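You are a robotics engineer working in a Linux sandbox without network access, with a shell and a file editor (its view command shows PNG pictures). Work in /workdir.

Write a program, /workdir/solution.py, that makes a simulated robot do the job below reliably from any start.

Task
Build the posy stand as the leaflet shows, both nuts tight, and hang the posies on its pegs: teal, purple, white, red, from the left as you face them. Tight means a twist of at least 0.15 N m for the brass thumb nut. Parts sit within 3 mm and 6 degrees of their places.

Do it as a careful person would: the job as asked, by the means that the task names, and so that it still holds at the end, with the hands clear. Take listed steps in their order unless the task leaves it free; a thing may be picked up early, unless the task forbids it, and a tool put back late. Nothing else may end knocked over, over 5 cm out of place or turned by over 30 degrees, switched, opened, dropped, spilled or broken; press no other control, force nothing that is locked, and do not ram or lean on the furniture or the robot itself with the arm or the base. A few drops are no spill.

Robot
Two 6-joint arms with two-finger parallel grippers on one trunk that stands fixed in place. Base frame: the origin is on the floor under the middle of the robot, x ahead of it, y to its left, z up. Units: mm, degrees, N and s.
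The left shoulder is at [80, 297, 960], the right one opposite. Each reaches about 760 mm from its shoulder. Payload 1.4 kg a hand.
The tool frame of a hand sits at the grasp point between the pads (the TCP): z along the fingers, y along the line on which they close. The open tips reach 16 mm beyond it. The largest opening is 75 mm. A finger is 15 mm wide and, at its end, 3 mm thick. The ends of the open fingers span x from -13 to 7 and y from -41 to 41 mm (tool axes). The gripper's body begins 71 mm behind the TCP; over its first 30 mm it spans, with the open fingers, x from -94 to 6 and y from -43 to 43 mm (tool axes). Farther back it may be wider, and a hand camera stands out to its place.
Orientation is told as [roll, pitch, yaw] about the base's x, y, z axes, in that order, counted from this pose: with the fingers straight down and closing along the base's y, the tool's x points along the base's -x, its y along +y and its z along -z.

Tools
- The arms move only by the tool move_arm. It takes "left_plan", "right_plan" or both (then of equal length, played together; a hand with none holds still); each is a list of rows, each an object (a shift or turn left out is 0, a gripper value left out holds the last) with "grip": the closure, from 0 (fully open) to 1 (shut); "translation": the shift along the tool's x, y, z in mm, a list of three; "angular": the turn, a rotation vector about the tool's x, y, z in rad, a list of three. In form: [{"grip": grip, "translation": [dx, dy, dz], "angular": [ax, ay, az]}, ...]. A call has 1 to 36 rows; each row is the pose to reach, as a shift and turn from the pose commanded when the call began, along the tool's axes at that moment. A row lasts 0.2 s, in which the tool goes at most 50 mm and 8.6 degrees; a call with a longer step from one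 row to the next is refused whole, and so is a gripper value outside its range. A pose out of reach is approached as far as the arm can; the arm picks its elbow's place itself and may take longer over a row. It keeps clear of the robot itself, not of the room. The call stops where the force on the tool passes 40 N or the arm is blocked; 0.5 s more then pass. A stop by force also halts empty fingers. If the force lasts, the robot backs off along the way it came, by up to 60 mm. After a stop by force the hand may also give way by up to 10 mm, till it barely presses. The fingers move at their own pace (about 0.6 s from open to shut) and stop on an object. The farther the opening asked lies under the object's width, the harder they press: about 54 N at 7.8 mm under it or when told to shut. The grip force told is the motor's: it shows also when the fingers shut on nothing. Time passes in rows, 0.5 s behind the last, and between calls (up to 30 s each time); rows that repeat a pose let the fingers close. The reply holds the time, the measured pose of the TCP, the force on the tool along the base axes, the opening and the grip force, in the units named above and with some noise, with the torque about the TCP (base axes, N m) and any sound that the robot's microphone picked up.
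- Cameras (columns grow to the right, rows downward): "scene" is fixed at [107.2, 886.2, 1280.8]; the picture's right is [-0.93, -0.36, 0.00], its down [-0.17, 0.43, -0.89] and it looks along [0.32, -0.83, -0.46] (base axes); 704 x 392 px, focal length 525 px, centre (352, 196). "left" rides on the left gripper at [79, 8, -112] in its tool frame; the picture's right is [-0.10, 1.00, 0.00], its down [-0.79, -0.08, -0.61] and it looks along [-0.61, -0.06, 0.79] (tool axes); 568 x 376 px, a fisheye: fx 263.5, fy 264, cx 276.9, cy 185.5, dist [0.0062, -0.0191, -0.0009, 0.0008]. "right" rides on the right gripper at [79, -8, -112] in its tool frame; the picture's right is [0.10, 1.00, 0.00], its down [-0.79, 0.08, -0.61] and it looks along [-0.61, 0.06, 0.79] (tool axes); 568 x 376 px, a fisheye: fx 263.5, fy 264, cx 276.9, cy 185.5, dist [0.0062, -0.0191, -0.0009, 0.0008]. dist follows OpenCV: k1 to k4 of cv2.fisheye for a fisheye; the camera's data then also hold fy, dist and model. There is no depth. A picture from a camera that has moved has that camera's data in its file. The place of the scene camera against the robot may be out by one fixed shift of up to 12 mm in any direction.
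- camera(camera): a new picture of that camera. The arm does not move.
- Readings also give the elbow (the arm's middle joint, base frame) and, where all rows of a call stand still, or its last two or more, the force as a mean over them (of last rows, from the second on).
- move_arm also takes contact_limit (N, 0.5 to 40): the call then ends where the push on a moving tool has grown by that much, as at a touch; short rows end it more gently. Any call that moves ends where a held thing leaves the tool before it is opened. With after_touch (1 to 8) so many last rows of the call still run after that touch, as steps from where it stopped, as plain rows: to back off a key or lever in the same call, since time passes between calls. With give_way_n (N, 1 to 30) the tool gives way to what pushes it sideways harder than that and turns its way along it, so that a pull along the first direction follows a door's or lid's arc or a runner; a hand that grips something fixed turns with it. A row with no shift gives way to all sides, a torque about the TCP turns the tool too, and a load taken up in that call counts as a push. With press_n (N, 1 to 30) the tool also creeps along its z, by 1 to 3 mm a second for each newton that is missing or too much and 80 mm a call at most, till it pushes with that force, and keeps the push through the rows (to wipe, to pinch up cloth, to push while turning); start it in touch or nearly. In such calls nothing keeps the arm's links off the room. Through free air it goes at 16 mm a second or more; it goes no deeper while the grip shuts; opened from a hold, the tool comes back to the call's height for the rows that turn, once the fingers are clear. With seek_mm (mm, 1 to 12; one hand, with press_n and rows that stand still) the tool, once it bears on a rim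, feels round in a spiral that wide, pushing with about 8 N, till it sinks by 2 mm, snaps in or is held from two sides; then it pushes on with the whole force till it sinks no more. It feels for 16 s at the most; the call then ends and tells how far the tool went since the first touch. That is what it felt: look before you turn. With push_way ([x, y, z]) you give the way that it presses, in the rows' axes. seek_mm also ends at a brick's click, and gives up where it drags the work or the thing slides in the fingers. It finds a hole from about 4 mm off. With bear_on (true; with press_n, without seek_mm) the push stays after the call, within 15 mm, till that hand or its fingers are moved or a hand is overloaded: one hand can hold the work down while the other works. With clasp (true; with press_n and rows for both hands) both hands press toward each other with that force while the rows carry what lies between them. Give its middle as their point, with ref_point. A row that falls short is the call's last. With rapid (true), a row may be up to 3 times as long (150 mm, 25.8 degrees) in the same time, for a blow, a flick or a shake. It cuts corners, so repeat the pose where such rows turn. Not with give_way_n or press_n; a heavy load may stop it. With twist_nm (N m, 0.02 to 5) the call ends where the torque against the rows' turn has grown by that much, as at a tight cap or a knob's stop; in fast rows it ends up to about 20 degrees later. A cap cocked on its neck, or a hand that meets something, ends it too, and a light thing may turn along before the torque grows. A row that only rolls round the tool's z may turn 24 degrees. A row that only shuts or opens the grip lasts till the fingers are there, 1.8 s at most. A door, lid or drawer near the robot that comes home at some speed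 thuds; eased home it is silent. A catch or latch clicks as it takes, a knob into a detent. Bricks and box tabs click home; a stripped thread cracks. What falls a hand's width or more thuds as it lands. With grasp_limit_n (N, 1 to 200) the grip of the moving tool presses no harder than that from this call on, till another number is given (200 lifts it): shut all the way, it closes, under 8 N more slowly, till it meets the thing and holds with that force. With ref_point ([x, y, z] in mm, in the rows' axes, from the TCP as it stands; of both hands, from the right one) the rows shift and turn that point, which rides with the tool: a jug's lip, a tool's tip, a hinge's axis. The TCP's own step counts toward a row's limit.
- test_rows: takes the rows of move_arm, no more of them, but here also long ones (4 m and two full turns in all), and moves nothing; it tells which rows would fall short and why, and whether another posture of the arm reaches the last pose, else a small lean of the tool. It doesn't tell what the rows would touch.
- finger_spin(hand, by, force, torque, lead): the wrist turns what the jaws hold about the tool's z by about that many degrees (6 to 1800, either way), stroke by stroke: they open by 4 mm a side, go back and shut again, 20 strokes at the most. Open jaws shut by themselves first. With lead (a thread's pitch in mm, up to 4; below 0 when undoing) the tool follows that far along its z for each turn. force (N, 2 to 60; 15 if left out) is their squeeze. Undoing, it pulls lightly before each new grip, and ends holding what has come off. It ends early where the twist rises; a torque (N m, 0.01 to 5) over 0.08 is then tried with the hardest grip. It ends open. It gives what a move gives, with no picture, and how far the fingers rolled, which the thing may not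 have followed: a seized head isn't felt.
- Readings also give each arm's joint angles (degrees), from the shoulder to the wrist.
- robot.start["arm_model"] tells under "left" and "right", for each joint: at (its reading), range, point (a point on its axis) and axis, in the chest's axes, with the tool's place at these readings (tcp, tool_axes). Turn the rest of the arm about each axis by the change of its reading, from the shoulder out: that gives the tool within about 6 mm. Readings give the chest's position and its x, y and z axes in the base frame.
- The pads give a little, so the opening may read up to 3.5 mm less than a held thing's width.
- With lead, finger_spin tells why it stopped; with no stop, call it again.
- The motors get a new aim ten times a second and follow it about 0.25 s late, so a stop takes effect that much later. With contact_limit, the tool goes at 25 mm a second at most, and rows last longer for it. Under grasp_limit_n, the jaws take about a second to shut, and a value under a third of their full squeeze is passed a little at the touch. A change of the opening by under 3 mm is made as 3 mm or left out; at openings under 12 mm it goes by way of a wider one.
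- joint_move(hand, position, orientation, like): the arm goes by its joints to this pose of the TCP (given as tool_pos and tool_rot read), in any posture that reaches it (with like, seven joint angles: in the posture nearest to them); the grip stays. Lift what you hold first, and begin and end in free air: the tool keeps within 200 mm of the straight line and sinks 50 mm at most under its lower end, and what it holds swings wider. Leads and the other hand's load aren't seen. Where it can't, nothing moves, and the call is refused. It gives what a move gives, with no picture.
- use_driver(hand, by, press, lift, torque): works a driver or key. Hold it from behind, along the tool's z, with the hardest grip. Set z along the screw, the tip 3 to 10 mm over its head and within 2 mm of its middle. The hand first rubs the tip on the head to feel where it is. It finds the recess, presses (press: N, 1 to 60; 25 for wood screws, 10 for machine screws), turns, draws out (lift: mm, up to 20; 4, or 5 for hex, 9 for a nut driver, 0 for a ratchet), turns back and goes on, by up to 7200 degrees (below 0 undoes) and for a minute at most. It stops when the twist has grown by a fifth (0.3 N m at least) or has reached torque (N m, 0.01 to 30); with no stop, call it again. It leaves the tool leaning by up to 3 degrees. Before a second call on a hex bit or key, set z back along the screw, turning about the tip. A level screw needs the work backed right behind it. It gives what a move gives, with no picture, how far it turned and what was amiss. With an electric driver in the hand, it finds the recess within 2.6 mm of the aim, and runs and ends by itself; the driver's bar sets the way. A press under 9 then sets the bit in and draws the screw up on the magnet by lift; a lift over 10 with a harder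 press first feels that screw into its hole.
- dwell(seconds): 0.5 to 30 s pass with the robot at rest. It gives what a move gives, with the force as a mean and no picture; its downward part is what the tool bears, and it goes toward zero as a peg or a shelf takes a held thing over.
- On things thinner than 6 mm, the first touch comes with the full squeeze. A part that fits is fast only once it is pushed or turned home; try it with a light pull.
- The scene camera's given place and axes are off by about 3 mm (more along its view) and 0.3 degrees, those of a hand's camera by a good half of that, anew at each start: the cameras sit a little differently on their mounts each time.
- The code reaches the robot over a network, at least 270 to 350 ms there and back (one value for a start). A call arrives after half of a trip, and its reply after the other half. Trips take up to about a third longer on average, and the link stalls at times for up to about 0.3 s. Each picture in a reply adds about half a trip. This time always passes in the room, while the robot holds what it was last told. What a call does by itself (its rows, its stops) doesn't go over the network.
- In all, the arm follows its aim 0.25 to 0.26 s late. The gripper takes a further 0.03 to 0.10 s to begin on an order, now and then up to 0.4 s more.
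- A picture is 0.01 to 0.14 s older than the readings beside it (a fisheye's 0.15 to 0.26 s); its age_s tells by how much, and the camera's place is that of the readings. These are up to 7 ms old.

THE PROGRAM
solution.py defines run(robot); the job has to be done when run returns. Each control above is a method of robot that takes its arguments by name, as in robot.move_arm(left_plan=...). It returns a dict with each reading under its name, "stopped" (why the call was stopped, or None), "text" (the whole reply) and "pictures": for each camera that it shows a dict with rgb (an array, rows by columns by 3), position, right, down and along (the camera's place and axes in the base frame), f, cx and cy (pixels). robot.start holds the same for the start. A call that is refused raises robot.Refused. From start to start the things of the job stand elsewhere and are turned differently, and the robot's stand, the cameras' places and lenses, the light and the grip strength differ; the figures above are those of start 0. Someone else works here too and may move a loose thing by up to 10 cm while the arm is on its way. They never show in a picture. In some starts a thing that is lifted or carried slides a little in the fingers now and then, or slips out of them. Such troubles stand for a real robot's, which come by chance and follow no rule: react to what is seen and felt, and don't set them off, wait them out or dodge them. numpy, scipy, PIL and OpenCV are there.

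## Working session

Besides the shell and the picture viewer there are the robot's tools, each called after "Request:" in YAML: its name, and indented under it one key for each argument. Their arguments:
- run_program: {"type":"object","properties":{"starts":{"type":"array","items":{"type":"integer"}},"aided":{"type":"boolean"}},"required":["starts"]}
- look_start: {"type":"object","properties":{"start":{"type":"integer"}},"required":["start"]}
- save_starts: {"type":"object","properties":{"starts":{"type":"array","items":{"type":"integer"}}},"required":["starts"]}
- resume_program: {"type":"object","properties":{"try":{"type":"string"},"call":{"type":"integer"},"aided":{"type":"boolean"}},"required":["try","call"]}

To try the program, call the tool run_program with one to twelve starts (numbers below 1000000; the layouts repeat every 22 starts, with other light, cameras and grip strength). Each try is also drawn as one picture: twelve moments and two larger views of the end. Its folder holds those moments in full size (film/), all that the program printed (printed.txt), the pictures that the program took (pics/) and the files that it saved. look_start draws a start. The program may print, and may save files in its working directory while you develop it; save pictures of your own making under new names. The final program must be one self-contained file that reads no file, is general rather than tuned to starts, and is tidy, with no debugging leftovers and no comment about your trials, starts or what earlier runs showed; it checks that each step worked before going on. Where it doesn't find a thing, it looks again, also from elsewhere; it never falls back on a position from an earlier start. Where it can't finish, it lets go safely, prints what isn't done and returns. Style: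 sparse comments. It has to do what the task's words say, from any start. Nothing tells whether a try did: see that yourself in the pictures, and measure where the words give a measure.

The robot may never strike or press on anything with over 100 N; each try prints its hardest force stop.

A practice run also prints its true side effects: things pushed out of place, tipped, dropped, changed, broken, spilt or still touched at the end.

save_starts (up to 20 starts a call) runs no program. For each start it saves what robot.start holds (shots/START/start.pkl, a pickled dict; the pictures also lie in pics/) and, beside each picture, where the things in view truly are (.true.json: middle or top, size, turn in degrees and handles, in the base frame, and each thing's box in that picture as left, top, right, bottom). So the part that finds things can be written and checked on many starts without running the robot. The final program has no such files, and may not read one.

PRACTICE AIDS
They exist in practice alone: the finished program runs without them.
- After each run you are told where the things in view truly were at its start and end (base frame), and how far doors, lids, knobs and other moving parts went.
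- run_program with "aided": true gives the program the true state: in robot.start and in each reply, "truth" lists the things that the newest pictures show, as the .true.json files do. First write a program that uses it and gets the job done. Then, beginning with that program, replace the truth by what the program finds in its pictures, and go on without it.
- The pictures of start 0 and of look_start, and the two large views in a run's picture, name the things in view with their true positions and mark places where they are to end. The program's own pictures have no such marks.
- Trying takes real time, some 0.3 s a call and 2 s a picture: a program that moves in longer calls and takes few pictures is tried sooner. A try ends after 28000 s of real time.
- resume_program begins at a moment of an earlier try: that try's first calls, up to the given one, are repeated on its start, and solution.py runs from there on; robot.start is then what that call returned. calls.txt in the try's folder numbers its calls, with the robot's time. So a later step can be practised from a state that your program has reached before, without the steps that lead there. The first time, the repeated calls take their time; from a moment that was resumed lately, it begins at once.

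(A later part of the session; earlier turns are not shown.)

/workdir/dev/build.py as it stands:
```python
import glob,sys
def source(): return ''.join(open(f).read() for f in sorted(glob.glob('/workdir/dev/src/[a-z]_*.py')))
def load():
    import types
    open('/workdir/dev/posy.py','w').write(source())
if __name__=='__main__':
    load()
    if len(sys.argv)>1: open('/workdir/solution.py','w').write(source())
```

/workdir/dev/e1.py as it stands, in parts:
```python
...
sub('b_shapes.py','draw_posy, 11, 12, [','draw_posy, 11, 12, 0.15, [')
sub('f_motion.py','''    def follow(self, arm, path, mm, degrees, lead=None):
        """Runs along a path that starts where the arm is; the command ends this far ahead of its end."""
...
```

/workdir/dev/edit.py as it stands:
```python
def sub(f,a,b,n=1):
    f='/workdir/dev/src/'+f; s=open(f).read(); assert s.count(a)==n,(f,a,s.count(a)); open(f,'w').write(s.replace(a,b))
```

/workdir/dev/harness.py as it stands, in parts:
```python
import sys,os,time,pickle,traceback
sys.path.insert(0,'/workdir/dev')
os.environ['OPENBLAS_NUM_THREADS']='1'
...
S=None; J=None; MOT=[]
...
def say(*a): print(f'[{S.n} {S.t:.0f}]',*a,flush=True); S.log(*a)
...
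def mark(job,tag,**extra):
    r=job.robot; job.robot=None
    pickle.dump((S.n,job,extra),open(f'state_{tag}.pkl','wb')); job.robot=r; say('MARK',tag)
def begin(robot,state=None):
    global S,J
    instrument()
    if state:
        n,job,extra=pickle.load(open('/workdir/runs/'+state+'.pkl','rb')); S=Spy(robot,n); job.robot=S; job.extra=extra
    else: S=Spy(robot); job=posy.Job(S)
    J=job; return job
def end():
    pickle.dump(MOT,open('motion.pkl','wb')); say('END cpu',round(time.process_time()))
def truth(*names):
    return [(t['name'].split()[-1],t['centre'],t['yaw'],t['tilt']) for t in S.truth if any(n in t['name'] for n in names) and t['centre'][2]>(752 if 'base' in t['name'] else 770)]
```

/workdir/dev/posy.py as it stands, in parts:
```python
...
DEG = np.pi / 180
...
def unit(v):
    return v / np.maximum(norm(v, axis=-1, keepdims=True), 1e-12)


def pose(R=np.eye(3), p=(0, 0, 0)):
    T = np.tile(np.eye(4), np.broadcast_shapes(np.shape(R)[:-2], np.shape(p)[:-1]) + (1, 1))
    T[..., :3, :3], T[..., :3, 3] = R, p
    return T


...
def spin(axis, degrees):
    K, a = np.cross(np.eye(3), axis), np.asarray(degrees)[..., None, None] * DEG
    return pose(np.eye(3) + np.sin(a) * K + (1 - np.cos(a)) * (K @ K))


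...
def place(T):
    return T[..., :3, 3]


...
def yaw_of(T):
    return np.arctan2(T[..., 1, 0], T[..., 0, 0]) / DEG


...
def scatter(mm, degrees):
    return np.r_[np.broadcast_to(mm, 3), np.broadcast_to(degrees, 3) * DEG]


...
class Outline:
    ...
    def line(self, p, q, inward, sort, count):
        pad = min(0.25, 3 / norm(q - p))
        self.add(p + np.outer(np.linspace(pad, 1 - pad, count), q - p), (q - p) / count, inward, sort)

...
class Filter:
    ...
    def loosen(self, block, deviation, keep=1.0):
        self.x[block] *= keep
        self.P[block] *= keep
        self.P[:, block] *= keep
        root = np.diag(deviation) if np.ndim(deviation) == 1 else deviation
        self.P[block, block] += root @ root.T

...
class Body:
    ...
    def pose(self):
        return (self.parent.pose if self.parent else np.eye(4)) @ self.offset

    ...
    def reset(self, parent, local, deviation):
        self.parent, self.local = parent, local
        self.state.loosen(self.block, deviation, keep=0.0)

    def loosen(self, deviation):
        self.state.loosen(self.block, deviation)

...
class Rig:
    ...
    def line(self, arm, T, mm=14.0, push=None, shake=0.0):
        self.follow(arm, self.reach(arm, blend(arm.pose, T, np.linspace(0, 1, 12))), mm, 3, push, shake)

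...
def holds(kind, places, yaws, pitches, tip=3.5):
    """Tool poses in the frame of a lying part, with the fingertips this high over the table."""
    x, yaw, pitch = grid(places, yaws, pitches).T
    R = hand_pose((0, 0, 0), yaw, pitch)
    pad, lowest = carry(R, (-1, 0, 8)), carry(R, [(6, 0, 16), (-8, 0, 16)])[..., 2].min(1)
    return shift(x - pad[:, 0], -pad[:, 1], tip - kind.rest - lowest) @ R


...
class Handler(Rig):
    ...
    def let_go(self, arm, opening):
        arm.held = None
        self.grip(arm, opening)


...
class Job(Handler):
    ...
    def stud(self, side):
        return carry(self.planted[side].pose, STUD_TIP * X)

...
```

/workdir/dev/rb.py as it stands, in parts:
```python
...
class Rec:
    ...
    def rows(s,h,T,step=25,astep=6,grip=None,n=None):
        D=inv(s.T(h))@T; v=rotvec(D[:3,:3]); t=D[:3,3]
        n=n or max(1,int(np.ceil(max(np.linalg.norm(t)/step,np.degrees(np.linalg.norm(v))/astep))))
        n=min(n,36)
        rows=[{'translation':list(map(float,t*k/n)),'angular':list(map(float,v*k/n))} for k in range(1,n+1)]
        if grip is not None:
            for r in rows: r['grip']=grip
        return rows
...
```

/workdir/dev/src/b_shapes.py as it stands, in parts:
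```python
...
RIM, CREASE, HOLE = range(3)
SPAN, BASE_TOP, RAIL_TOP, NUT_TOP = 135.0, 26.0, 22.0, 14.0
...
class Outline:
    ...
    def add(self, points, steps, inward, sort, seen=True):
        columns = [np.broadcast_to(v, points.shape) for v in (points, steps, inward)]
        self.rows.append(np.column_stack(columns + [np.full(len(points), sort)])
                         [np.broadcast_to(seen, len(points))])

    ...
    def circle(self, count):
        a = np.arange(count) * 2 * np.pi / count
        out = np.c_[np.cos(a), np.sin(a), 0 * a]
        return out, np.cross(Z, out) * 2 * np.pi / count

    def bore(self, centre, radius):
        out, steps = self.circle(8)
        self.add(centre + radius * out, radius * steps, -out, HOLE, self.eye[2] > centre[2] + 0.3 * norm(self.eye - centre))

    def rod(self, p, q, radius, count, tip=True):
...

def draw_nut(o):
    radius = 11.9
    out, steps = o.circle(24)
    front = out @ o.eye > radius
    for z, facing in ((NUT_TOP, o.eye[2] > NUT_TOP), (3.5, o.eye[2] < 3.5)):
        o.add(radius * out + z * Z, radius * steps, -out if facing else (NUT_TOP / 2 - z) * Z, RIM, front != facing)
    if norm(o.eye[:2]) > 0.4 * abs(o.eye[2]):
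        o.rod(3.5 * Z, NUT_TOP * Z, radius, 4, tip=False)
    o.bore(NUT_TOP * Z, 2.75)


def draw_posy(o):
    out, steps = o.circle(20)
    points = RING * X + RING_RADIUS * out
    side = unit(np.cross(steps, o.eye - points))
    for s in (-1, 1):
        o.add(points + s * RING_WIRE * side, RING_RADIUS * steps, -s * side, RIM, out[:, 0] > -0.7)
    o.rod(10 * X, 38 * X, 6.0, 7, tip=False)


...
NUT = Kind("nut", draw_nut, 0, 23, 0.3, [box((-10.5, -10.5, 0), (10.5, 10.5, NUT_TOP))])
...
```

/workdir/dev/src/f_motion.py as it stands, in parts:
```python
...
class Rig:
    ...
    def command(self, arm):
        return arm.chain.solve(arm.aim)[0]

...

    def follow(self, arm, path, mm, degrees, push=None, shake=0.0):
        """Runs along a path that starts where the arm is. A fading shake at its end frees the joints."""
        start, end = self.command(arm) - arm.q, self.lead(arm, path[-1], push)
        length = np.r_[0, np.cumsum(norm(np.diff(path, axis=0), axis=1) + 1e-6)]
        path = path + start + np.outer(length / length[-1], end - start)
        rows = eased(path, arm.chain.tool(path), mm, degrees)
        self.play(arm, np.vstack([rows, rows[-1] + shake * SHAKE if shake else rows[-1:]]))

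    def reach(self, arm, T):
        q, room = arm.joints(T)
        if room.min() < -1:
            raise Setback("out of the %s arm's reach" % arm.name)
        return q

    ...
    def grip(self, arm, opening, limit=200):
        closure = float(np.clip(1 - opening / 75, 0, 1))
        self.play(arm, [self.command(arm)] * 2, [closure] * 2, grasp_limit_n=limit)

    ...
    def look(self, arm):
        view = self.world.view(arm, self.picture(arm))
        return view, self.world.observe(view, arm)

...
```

View /workdir/view/a.png

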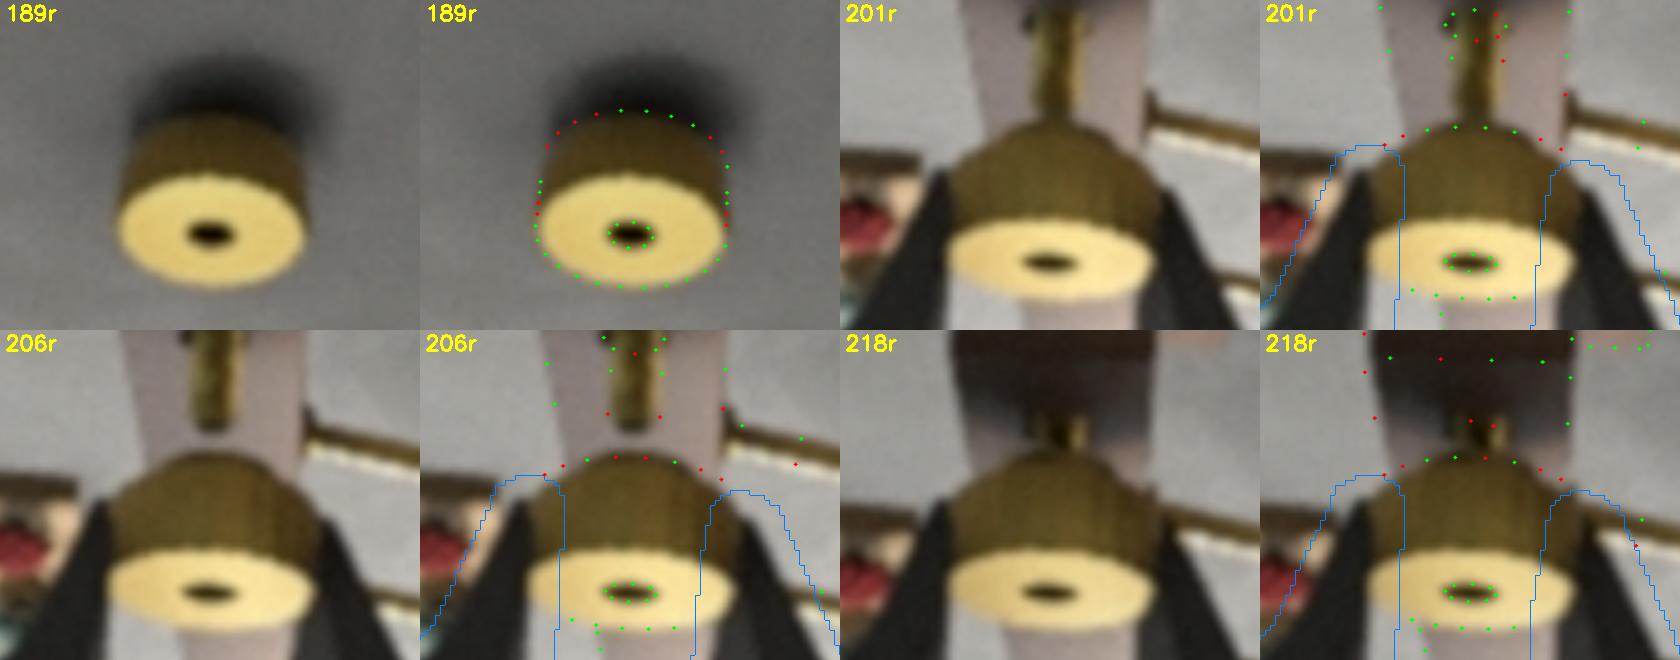

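```bash
cd /workdir/dev; export OMP_NUM_THREADS=1 OPENBLAS_NUM_THREADS=1
cat > /tmp/e.py <<'E'
import sys; sys.path.insert(0,'/workdir/dev')
from edit import sub
s=open('/workdir/dev/src/b_shapes.py').read()
a=s.index('def draw_nut(o):'); b=s.index('def draw_posy(o):')
s=s[:a]+'''def draw_nut(o):
    radius, collar, waist = 11.9, 7.0, 4.0
    out, steps = o.circle(24)
    front = out @ o.eye > radius
    for z, facing in ((NUT_TOP, o.eye[2] > NUT_TOP), (waist, o.eye[2] < waist)):
        o.add(radius * out + z * Z, radius * steps, -out if facing else (9 - z) * Z, RIM, front != facing)
    o.add(radius * out + NUT_TOP * Z, radius * steps, -out, CREASE, front & (o.eye[2] > NUT_TOP + 0.15 * norm(o.eye)))
    o.add(collar * out, collar * steps, Z, RIM, (out @ unit(o.eye) > 0.5) & (0 < o.eye[2] < 0.4 * norm(o.eye)))
    if norm(o.eye[:2]) > 0.4 * abs(o.eye[2]):
        o.rod(waist * Z, NUT_TOP * Z, radius, 4, tip=False)
    o.bore(NUT_TOP * Z, 2.75)


'''+s[b:]
open('/workdir/dev/src/b_shapes.py','w').write(s)
sub('f_motion.py','def follow(self, arm, path, mm, degrees, push=None, shake=0.0):','def follow(self, arm, path, mm, degrees, push=None, shake=0.0, **options):')
sub('f_motion.py','if shake else rows[-1:]]))','if shake else rows[-1:]]), **options)')
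E
python3 /tmp/e.py; python3 build.py
cat > ../solution.py <<'E'
import sys; sys.path.insert(0,'/workdir/dev')
from harness import *
import harness as H
def run(robot):
    job=begin(robot,'025_start4/state_nut_on'); w=job.world; e=job.extra
    arm,heading,yaws,side,nut=[e[k] for k in 'arm heading yaws side nut'.split()]
    try:
        G=holds(NUT,[0],[0],[-35])[0]
        def tell(s): say(s,'nut-stud',(place(nut.pose)-job.stud(side)).round(1),'F',arm.force,'lag',((job.command(arm)-arm.q)/DEG).round(1),'w',arm.opening,truth('nut','base'))
        def tools(y): return pose(p=np.r_[job.stud(side)[:2],nut.pose[2,3]])@spin(Z,y)@G
        first=True
        for i in range(24):
            path=tools(yaws[2:] if first else yaws)
            try: job.follow(arm,np.vstack([arm.q,job.reach(arm,path)[1:]]),14,6,(place(path[-1]),-1.0*Z*(i<3)),twist_nm=0.3); stop=None
            except Setback as s: stop=str(s)
            r=H.S.last; say(i,'turned to',round(yaw_of(arm.pose@spin(Y,180))),r[arm.name+'_ft_torque'],stop)
            if i==0 or stop: say(r['text'])
            job.look(arm); tell('  held')
            job.let_go(arm,38)
            if first: nut.reset(w.base,inv(w.base.pose)@pose(p=np.r_[job.stud(side)[:2],nut.pose[2,3]]),scatter((0.7,0.7,1),1))
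            first=False
            if stop: mark(job,'tight',**e); break
            job.follow(arm,np.vstack([arm.q,job.reach(arm,tools(yaws[::-1]))[1:]]),20,7,shake=1)
            nut.loosen(scatter((0.1,0.1,0.5),0)); w.base.loosen(scatter((0.5,0.5,0),(0,0,0.2)))
            job.look(arm); tell('  back')
            mark(job,f'stroke{i}',**e)
            job.grip(arm,0,20)
    except Setback as e: say('FAILED',e)
    finally: end()
E
```

```text
(no output)
```

Request:
resume_program:
  try: "025_start4"
  call: 218
  aided: true

```text
start 4: the program ran to its end; ended at 1228 s after 192 calls; force stops 0; side effects: ps nut is still touched; picture: runs/026_start4/film.png
truly, at the start (base frame, mm): stand base middle [557.0, -4.0, 753.0], turned -80.0 degrees; square post middle [498.0, 206.0, 751.0], turned -94.0 degrees; square post middle [545.0, 306.0, 751.0], turned -97.0 degrees; peg rail middle [407.0, 8.0, 751.0], turned -88.0 degrees; teal posy middle [504.0, -319.0, 751.0], turned -97.0 degrees; purple posy middle [300.0, -302.0, 751.0], turned -90.0 degrees; white posy middle [284.0, -224.0, 751.0], turned -86.0 degrees; red posy middle [559.0, -227.0, 751.0], turned -76.0 degrees; brass thumb nut middle [312.0, -12.0, 747.0], turned -15.0 degrees; brass thumb nut middle [242.0, -68.0, 747.0], turned -104.0 degrees
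truly, at the end (base frame, mm): stand base middle [432.0, 58.0, 753.0], turned -83.0 degrees; square post middle [448.0, -76.0, 861.0], turned -86.0 degrees; square post middle [415.0, 192.0, 861.0], turned -173.0 degrees; peg rail middle [416.0, 55.0, 952.0], turned -83.0 degrees; teal posy middle [504.0, -319.0, 751.0], turned -97.0 degrees; purple posy middle [300.0, -302.0, 751.0], turned -90.0 degrees; white posy middle [284.0, -224.0, 751.0], turned -86.0 degrees; red posy middle [559.0, -227.0, 751.0], turned -76.0 degrees; brass thumb nut middle [448.0, -76.0, 970.0], turned -61.0 degrees; brass thumb nut middle [242.0, -68.0, 747.0], turned -104.0 degrees; red berry cluster middle [522.0, 467.0, 766.0], turned 169.0 degrees; cream rose middle [522.0, 543.0, 766.0], turned 132.0 degrees; posy stand leaflet middle [823.0, -111.0, 873.0], turned -90.0 degrees; teal succulent middle [600.0, 467.0, 765.0], turned -117.0 degrees; cream rose middle [600.0, 543.0, 766.0], turned -154.0 degrees; drilled board middle [600.0, 505.0, 749.0], turned -90.0 degrees
lag [ 0.1  0.8 -1.4  0.4  0.1  0.1] w 38.0 [('base', [432.0, 58.0, 753.0], -83.0, 0), ('nut', [448.0, -76.0, 970.0], -54.0, 0)]
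[369 1087] MARK stroke18
[372 1102] 19 turned to -38 [-0.09, 0.03, 0.25] None
[373 1102]   held nut-stud [  0.3  -0.2 -13.8] F [ 0.  -0.7  0.2] lag [-0.1  0.5 -0.7  0.7 -0.5  1.6] w 21.6 [('base', [432.0, 58.0, 753.0], -83.0, 0), ('nut', [448.0, -76.0, 970.0], -56.0, 0)]
[377 1114]   back nut-stud [  0.3  -0.2 -13.7] F [-0.5 -0.7 -0.6] lag [ 0.   0.5 -0.8  0.2 -0.   0.2] w 37.6 [('base', [432.0, 58.0, 753.0], -83.0, 0), ('nut', [448.0, -76.0, 970.0], -56.0, 0)]
[377 1114] MARK stroke19
[380 1130] 20 turned to -38 [-0.04, 0.01, 0.2] None
[381 1130]   held nut-stud [  0.3  -0.2 -13.7] F [-0.7 -1.3 -0.1] lag [-0.   0.6 -0.9  0.8 -0.8  1.4] w 21.6 [('base', [432.0, 58.0, 753.0], -83.0, 0), ('nut', [448.0, -76.0, 970.0], -58.0, 0)]
[385 1142]   back nut-stud [  0.3  -0.2 -13.7] F [-0.8 -1.   0.1] lag [ 0.1  0.3 -0.4 -0.1 -0.1  0.1] w 37.6 [('base', [432.0, 58.0, 753.0], -83.0, 0), ('nut', [448.0, -76.0, 970.0], -57.0, 0)]
[385 1142] MARK stroke20
[388 1158] 21 turned to -38 [0.03, -0.03, 0.19] None
[389 1158]   held nut-stud [  0.3  -0.2 -13.7] F [-1.2 -0.9  0.4] lag [ 0.1  0.4 -0.5  0.7 -1.   1.4] w 21.6 [('base', [432.0, 58.0, 753.0], -83.0, 0), ('nut', [449.0, -76.0, 970.0], -59.0, 0)]
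[393 1169]   back nut-stud [  0.2  -0.2 -13.5] F [0.3 0.1 0.1] lag [ 0.   0.3 -0.3 -0.3  0.1  0.2] w 37.6 [('base', [432.0, 58.0, 753.0], -83.0, 0), ('nut', [448.0, -76.0, 970.0], -59.0, 0)]
[393 1169] MARK stroke21
[396 1185] 22 turned to -39 [0.02, -0.02, 0.1] None
[397 1185]   held nut-stud [  0.2  -0.1 -13.6] F [-1.5 -0.3 -0.4] lag [ 0.   0.4 -0.6  0.5 -1.1  0.7] w 21.6 [('base', [432.0, 58.0, 753.0], -83.0, 0), ('nut', [449.0, -76.0, 970.0], -60.0, 0)]
[401 1197]   back nut-stud [  0.2  -0.1 -13.5] F [-0.5 -0.1 -0.3] lag [-0.1  0.6 -0.8  0.3  0.   0.1] w 37.6 [('base', [432.0, 58.0, 753.0], -83.0, 0), ('nut', [448.0, -76.0, 970.0], -60.0, 0)]
[401 1197] MARK stroke22
[404 1212] 23 turned to -39 [0.06, -0.05, 0.12] None
[405 1212]   held nut-stud [  0.2  -0.1 -13.6] F [-0.9 -0.6  0.3] lag [-0.   0.7 -1.1  0.8 -1.2  0.7] w 21.6 [('base', [432.0, 58.0, 753.0], -83.0, 0), ('nut', [449.0, -76.0, 970.0], -61.0, 0)]
[409 1225]   back nut-stud [  0.2  -0.  -13.5] F [-0.7 -0.5  0.4] lag [ 0.1  0.6 -1.   0.4  0.1  0.2] w 37.6 [('base', [432.0, 58.0, 753.0], -83.0, 0), ('nut', [448.0, -76.0, 970.0], -61.0, 0)]
[409 1225] MARK stroke23
[410 1228] END cpu 17
```

```bash
cd /workdir/runs; grep -v MARK 026_start4/printed.txt | grep -v "  back" | sed -e 's/(.base., //; s/(.nut., //' | cut -c1-200 | head -75; head -12 026_start4/calls.txt | cut -c1-150; sed -n 219,236p 026_start4/calls.txt | cut -c1-150
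```

```text
[220 614] 0 turned to -39 [0.0, -0.09, 0.01] None
[220 614] t: 614.3
left_tool_pos: [257.6, 388.4, 1007.7]
left_tool_rot: [0.1, -6.6, 20.2]
left_contact_force: [0.6, -0.9, 0.4]
left_ft_torque: [-0.01, -0.01, 0.01]
left_gripper_width: 42.4
left_grasp_force: 0.1
left_joint angles: [-23.6, -8.2, 0.0, 105.1, 76.5, 89.7, -3.4]
left_elbow: [44.1, 292.9, 1220.9]
right_tool_pos: [447.4, -75.7, 987.9]
right_tool_rot: [1.2, -32.5, -40.5]
right_contact_force: [-0.3, -0.9, -1.0]
right_ft_torque: [0.0, -0.09, 0.01]
right_gripper_width: 21.2
right_grasp_force: 58.7
right_joint angles: [36.5, 34.6, 0.0, 58.4, 77.6, 121.2, 73.9]
right_elbow: [197.0, -199.0, 1177.0]
right joints allow a turn about the tool's z of: [40.0, -200.0]
chest position: [0.0, -0.1, 960.0]
chest axes: [[1.0, 0.0, 0.0], [0.0, 1.0, 0.0], [0.0, 0.0, 1.0]]
[221 614]   held nut-stud [-0.7  0.6 -6.9] F [-0.3 -0.9 -1. ] lag [ 0.2  0.2 -0.   0.4  0.   0.4] w 21.2 [[432.0, 58.0, 753.0], -83.0, 0), [450.0, -75.0, 976.0], -149.0, 1)]
[228 639] 1 turned to -39 [0.03, -0.05, 0.07] None
[229 639]   held nut-stud [-0.1 -0.  -8. ] F [-0.2 -0.5 -0.4] lag [ 0.2  0.2 -0.2  0.6 -0.1  0.3] w 21.6 [[432.0, 58.0, 753.0], -83.0, 0), [448.0, -76.0, 975.0], 75.0, 0)]
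[236 664] 2 turned to -39 [-0.03, -0.03, 0.05] None
[237 664]   held nut-stud [ 0.  -0.1 -8.1] F [-0.4 -1.   0.4] lag [ 0.1  0.4 -0.1  0.3  0.1  0.4] w 21.6 [[432.0, 58.0, 753.0], -83.0, 0), [448.0, -76.0, 975.0], -60.0, 0)]
[244 689] 3 turned to -39 [-0.03, -0.07, 0.05] None
[245 689]   held nut-stud [ 0.1 -0.2 -8.6] F [-1.1 -0.9  0.8] lag [ 0.2  0.6 -0.7  0.6  0.1  0.5] w 21.6 [[432.0, 58.0, 753.0], -83.0, 0), [448.0, -76.0, 975.0], 164.0, 0)]
[252 714] 4 turned to -39 [-0.02, -0.05, 0.05] None
[253 714]   held nut-stud [ 0.1 -0.2 -9. ] F [-1.5 -1.6  0.7] lag [ 0.3  0.7 -1.3  1.2 -0.4  0.7] w 21.6 [[432.0, 58.0, 753.0], -83.0, 0), [448.0, -77.0, 974.0], 28.0, 0)]
[260 739] 5 turned to -40 [-0.05, -0.03, 0.07] None
[261 739]   held nut-stud [ 0.1 -0.2 -9.4] F [-1.2 -1.4  0. ] lag [ 0.2  0.6 -0.9  0.7 -0.3  0.4] w 21.6 [[432.0, 58.0, 753.0], -83.0, 0), [448.0, -77.0, 974.0], -107.0, 0)]
[268 764] 6 turned to -40 [-0.03, -0.04, 0.05] None
[269 764]   held nut-stud [  0.1  -0.3 -10. ] F [-4.7 -4.1  0.4] lag [ 0.1  0.6 -0.8  0.6 -0.2  0.3] w 21.6 [[432.0, 58.0, 753.0], -83.0, 0), [447.0, -77.0, 973.0], 118.0, 0)]
[276 789] 7 turned to -40 [0.0, -0.03, 0.02] None
[277 789]   held nut-stud [  0.1  -0.3 -10.2] F [-2.5 -3.   0.2] lag [ 0.2  0.6 -0.9  0.8 -0.2  0.5] w 21.6 [[432.0, 58.0, 753.0], -83.0, 0), [448.0, -77.0, 973.0], -18.0, 0)]
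[284 814] 8 turned to -40 [-0.05, -0.01, 0.01] None
[285 814]   held nut-stud [  0.1  -0.4 -10.6] F [ 0.9 -1.8  0. ] lag [ 0.1  0.3 -0.4  0.1 -0.1  0.2] w 21.6 [[432.0, 58.0, 753.0], -83.0, 0), [447.0, -77.0, 973.0], -153.0, 0)]
[292 839] 9 turned to -40 [-0.05, 0.01, 0.05] None
[293 839]   held nut-stud [  0.1  -0.3 -11. ] F [1.1 0.2 0. ] lag [ 0.2  0.3 -0.5  0.5 -0.2  0.4] w 21.6 [[432.0, 58.0, 753.0], -83.0, 0), [448.0, -76.0, 972.0], 74.0, 0)]
[300 864] 10 turned to -40 [0.02, 0.01, 0.04] None
[301 864]   held nut-stud [  0.1  -0.3 -11.5] F [ 0.3 -1.1 -0.5] lag [ 0.2  0.4 -0.8  0.6 -0.2  0. ] w 21.6 [[432.0, 58.0, 753.0], -83.0, 0), [448.0, -76.0, 972.0], -62.0, 0)]
[308 889] 11 turned to -39 [0.02, 0.02, 0.04] None
[309 889]   held nut-stud [  0.1  -0.3 -11.9] F [0.1 0.4 1.4] lag [ 0.1  0.7 -1.1  0.8 -0.2  0.6] w 21.6 [[432.0, 58.0, 753.0], -83.0, 0), [448.0, -76.0, 972.0], 163.0, 0)]
[316 914] 12 turned to -39 [-0.01, -0.04, 0.02] None
[317 914]   held nut-stud [  0.2  -0.3 -12.2] F [-1.   0.   0.2] lag [ 0.3  0.4 -0.9  0.8 -0.4  0.7] w 21.6 [[432.0, 58.0, 753.0], -83.0, 0), [448.0, -77.0, 971.0], 28.0, 0)]
[324 939] 13 turned to -40 [-0.03, -0.03, 0.0] None
[325 939]   held nut-stud [  0.2  -0.3 -12.6] F [ 0.  -1.   0.2] lag [ 0.2  0.3 -0.6  0.5 -0.3  0.3] w 21.6 [[432.0, 58.0, 753.0], -83.0, 0), [447.0, -76.0, 971.0], -108.0, 0)]
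[332 964] 14 turned to -39 [0.02, 0.01, 0.06] None
[333 964]   held nut-stud [  0.2  -0.3 -13.1] F [-0.8 -1.6 -0.2] lag [ 0.   0.7 -1.4  1.  -0.4  0.5] w 21.6 [[432.0, 58.0, 753.0], -83.0, 0), [447.0, -76.0, 970.0], 118.0, 0)]
[340 989] 15 turned to -39 [0.04, -0.01, 0.05] None
[341 989]   held nut-stud [  0.2  -0.3 -13.1] F [ 1.3  0.5 -0.1] lag [ 0.1  0.6 -1.   0.9 -0.2  0.6] w 21.6 [[432.0, 58.0, 753.0], -83.0, 0), [448.0, -76.0, 970.0], -17.0, 0)]
[348 1016] 16 turned to -38 [-0.01, -0.03, 0.23] None
[349 1016]   held nut-stud [  0.2  -0.3 -13.6] F [-0.3 -0.4  0.4] lag [-0.   0.3 -0.4  0.3 -0.5  1.3] w 22.4 [[432.0, 58.0, 753.0], -83.0, 0), [448.0, -76.0, 970.0], -50.0, 0)]
[356 1046] 17 turned to -38 [-0.07, 0.05, 0.21] None
[357 1046]   held nut-stud [  0.2  -0.3 -13.8] F [0.5 0.6 0.3] lag [-0.   0.4 -0.4  0.5 -0.5  1.8] w 22.0 [[432.0, 58.0, 753.0], -83.0, 0), [448.0, -76.0, 970.0], -52.0, 0)]
[364 1074] 18 turned to -38 [-0.05, 0.1, 0.24] None
[365 1074]   held nut-stud [  0.2  -0.2 -13.9] F [0.6 0.9 1. ] lag [-0.1  0.5 -0.8  0.7 -0.5  1.6] w 22.0 [[432.0, 58.0, 753.0], -83.0, 0), [448.0, -76.0, 970.0], -55.0, 0)]
[372 1102] 19 turned to -38 [-0.09, 0.03, 0.25] None
[373 1102]   held nut-stud [  0.3  -0.2 -13.8] F [ 0.  -0.7  0.2] lag [-0.1  0.5 -0.7  0.7 -0.5  1.6] w 21.6 [[432.0, 58.0, 753.0], -83.0, 0), [448.0, -76.0, 970.0], -56.0, 0)]
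[380 1130] 20 turned to -38 [-0.04, 0.01, 0.2] None
[381 1130]   held nut-stud [  0.3  -0.2 -13.7] F [-0.7 -1.3 -0.1] lag [-0.   0.6 -0.9  0.8 -0.8  1.4] w 21.6 [[432.0, 58.0, 753.0], -83.0, 0), [448.0, -76.0, 970.0], -58.0, 0)]
[388 1158] 21 turned to -38 [0.03, -0.03, 0.19] None
[389 1158]   held nut-stud [  0.3  -0.2 -13.7] F [-1.2 -0.9  0.4] lag [ 0.1  0.4 -0.5  0.7 -1.   1.4] w 21.6 [[432.0, 58.0, 753.0], -83.0, 0), [449.0, -76.0, 970.0], -59.0, 0)]
[396 1185] 22 turned to -39 [0.02, -0.02, 0.1] None
[397 1185]   held nut-stud [  0.2  -0.1 -13.6] F [-1.5 -0.3 -0.4] lag [ 0.   0.4 -0.6  0.5 -1.1  0.7] w 21.6 [[432.0, 58.0, 753.0], -83.0, 0), [449.0, -76.0, 970.0], -60.0, 0)]
[404 1212] 23 turned to -39 [0.06, -0.05, 0.12] None
[405 1212]   held nut-stud [  0.2  -0.1 -13.6] F [-0.9 -0.6  0.3] lag [-0.   0.7 -1.1  0.8 -1.2  0.7] w 21.6 [[432.0, 58.0, 753.0], -83.0, 0), [449.0, -76.0, 970.0], -61.0, 0)]
[410 1228] END cpu 17
1 1.5 s move_arm
2 5.8 s move_arm
3 6.2 s camera
4 8.0 s move_arm
5 11.5 s move_arm
6 11.8 s camera
7 15.8 s move_arm
8 16.2 s camera
9 26.1 s move_arm
10 26.5 s camera
11 31.8 s move_arm
12 32.1 s camera
219 612.1 s move_arm
220 614.3 s move_arm
221 614.6 s camera
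222 616.4 s move_arm
223 623.3 s move_arm
224 626.4 s move_arm
225 626.7 s camera
226 629.7 s move_arm
227 636.5 s move_arm
228 639.2 s move_arm
229 639.6 s camera
230 641.6 s move_arm
231 648.5 s move_arm
232 651.6 s move_arm
233 652.0 s camera
234 655.0 s move_arm
235 661.8 s move_arm
236 664.5 s move_arm
```

```bash
cd /workdir/dev; grep "MARK stroke1[56]" ../runs/026_start4/printed.txt
cat > ../solution.py <<'E'
import sys; sys.path.insert(0,'/workdir/dev')
from harness import *
import harness as H
def run(robot):
    job=begin(robot,'026_start4/state_stroke16'); w=job.world; e=job.extra
    arm,heading,yaws,side,nut=[e[k] for k in 'arm heading yaws side nut'.split()]
    try:
        G=holds(NUT,[0],[0],[-35])[0]
        centre=np.r_[job.stud(side)[:2],nut.pose[2,3]]
        def tools(y): return pose(p=centre)@spin(Z,y)@G
        job.line(arm,tools(70),shake=1)
        job.grip(arm,0)
        for y in range(70,0,-5):
            job.line(arm,tools(y))
            a=H.S.last[arm.name+'_ft_torque']; r=H.S.dwell(seconds=0.6); b=r[arm.name+'_ft_torque']
            H.S.camera(camera='right')
            say(y,round(yaw_of(arm.pose@spin(Y,180)),1),a,b,r[arm.name+'_grasp_force'],((job.command(arm)-arm.q)/DEG).round(1),[(t[0],t[1][:2],t[2]) for t in truth('nut','base','post')])
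        job.let_go(arm,40); H.S.camera(camera='right'); say([(t[0],t[1],t[2]) for t in truth('nut','base','post')])
    except Setback as e: say('FAILED',e)
    finally: end()
E
```

```text
[345 1001] MARK stroke15
[353 1029] MARK stroke16
```

Request:
resume_program:
  try: "026_start4"
  call: 353
  aided: true

```text
start 4: the program ran to its end; ended at 1092 s after 46 calls; force stops 0; side effects: none; picture: runs/027_start4/film.png
truly, at the start (base frame, mm): stand base middle [557.0, -4.0, 753.0], turned -80.0 degrees; square post middle [498.0, 206.0, 751.0], turned -94.0 degrees; square post middle [545.0, 306.0, 751.0], turned -97.0 degrees; peg rail middle [407.0, 8.0, 751.0], turned -88.0 degrees; teal posy middle [504.0, -319.0, 751.0], turned -97.0 degrees; purple posy middle [300.0, -302.0, 751.0], turned -90.0 degrees; white posy middle [284.0, -224.0, 751.0], turned -86.0 degrees; red posy middle [559.0, -227.0, 751.0], turned -76.0 degrees; brass thumb nut middle [312.0, -12.0, 747.0], turned -15.0 degrees; brass thumb nut middle [242.0, -68.0, 747.0], turned -104.0 degrees
truly, at the end (base frame, mm): stand base middle [422.0, 60.0, 753.0], turned -87.0 degrees; square post middle [429.0, -75.0, 860.0], turned -89.0 degrees; square post middle [415.0, 195.0, 861.0], turned -177.0 degrees; peg rail middle [406.0, 59.0, 952.0], turned -87.0 degrees; teal posy middle [504.0, -319.0, 751.0], turned -97.0 degrees; purple posy middle [300.0, -302.0, 751.0], turned -90.0 degrees; white posy middle [284.0, -224.0, 751.0], turned -86.0 degrees; red posy middle [559.0, -227.0, 751.0], turned -76.0 degrees; brass thumb nut middle [429.0, -75.0, 970.0], turned -87.0 degrees; brass thumb nut middle [242.0, -68.0, 747.0], turned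 -104.0 degrees; red berry cluster middle [522.0, 467.0, 766.0], turned 169.0 degrees; cream rose middle [522.0, 543.0, 766.0], turned 132.0 degrees; posy stand leaflet middle [823.0, -111.0, 873.0], turned -90.0 degrees; teal succulent middle [600.0, 467.0, 765.0], turned -117.0 degrees; cream rose middle [600.0, 543.0, 766.0], turned -154.0 degrees; drilled board middle [600.0, 505.0, 749.0], turned -90.0 degrees
, -174.0), ('nut', [447.0, -77.0], -54.0)]
[370 1055] 50 52.5 [0.0, 0.09, 0.43] [-0.04, 0.03, 0.33] 58.9 [ 0.1  0.1 -0.6  0.2 -1.1  2.2] [('base', [431.0, 58.0], -83.0), ('post', [447.0, -76.0], -87.0), ('post', [417.0, 192.0], -174.0), ('nut', [446.0, -77.0], -59.0)]
[373 1058] 45 47.9 [0.08, 0.04, 0.46] [-0.01, -0.01, 0.38] 59.2 [ 0.2 -0.1 -0.1 -0.7 -1.6  2.6] [('base', [430.0, 58.0], -84.0), ('post', [444.0, -76.0], -87.0), ('post', [418.0, 192.0], -174.0), ('nut', [445.0, -76.0], -63.0)]
[376 1062] 40 43.3 [-0.09, 0.0, 0.49] [-0.1, 0.02, 0.42] 58.8 [ 0.2  0.  -0.2 -0.8 -1.9  2.9] [('base', [429.0, 58.0], -84.0), ('post', [443.0, -76.0], -88.0), ('post', [419.0, 193.0], -174.0), ('nut', [443.0, -76.0], -67.0)]
[379 1066] 35 38.6 [0.05, 0.05, 0.58] [-0.01, 0.04, 0.46] 59.1 [ 0.1  0.4 -0.6 -0.9 -2.   3.1] [('base', [427.0, 59.0], -85.0), ('post', [440.0, -76.0], -89.0), ('post', [419.0, 193.0], -175.0), ('nut', [440.0, -76.0], -72.0)]
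[382 1070] 30 34.0 [0.36, 0.14, 0.67] [-0.02, 0.03, 0.48] 58.8 [-0.1  0.2 -0.1 -1.6 -2.1  3.2] [('base', [426.0, 59.0], -85.0), ('post', [438.0, -76.0], -89.0), ('post', [419.0, 194.0], -175.0), ('nut', [439.0, -76.0], -76.0)]
[385 1074] 25 29.4 [0.05, 0.02, 0.71] [-0.01, 0.02, 0.6] 59.1 [ 0.   0.3 -0.2 -1.5 -2.4  3.6] [('base', [426.0, 59.0], -85.0), ('post', [438.0, -76.0], -89.0), ('post', [419.0, 194.0], -175.0), ('nut', [439.0, -76.0], -80.0)]
[388 1078] 20 24.9 [0.01, 0.03, 0.78] [-0.08, 0.01, 0.65] 58.8 [ 0.1  0.5 -0.4 -1.8 -2.8  3.9] [('base', [424.0, 60.0], -86.0), ('post', [434.0, -75.0], -90.0), ('post', [420.0, 194.0], -176.0), ('nut', [436.0, -75.0], -83.0)]
[391 1082] 15 19.9 [0.02, 0.08, 0.73] [-0.06, 0.08, 0.62] 59.3 [-0.1  0.6 -0.3 -2.4 -3.   3.7] [('base', [422.0, 60.0], -87.0), ('post', [431.0, -75.0], -91.0), ('post', [420.0, 195.0], -177.0), ('nut', [432.0, -75.0], -86.0)]
[394 1086] 10 14.5 [0.11, 0.06, 0.67] [-0.05, 0.15, 0.51] 58.8 [-0.2  0.7 -0.5 -2.2 -2.6  3.1] [('base', [422.0, 60.0], -87.0), ('post', [430.0, -75.0], -91.0), ('post', [419.0, 195.0], -177.0), ('nut', [431.0, -75.0], -87.0)]
[397 1090] 5 9.4 [0.02, 0.14, 0.54] [0.03, 0.12, 0.49] 59.1 [-0.2  0.7 -0.5 -1.9 -2.7  3.1] [('base', [422.0, 60.0], -87.0), ('post', [430.0, -75.0], -91.0), ('post', [419.0, 195.0], -177.0), ('nut', [431.0, -75.0], -88.0)]
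[399 1092] [('base', [422.0, 60.0, 753.0], -87.0), ('post', [429.0, -75.0, 860.0], -89.0), ('post', [415.0, 195.0, 861.0], -177.0), ('nut', [429.0, -75.0, 970.0], -87.0)]
[399 1092] END cpu 2
```

```bash
grep SOUND /workdir/runs/027_start4/log.txt
```

```text
(no output)
```

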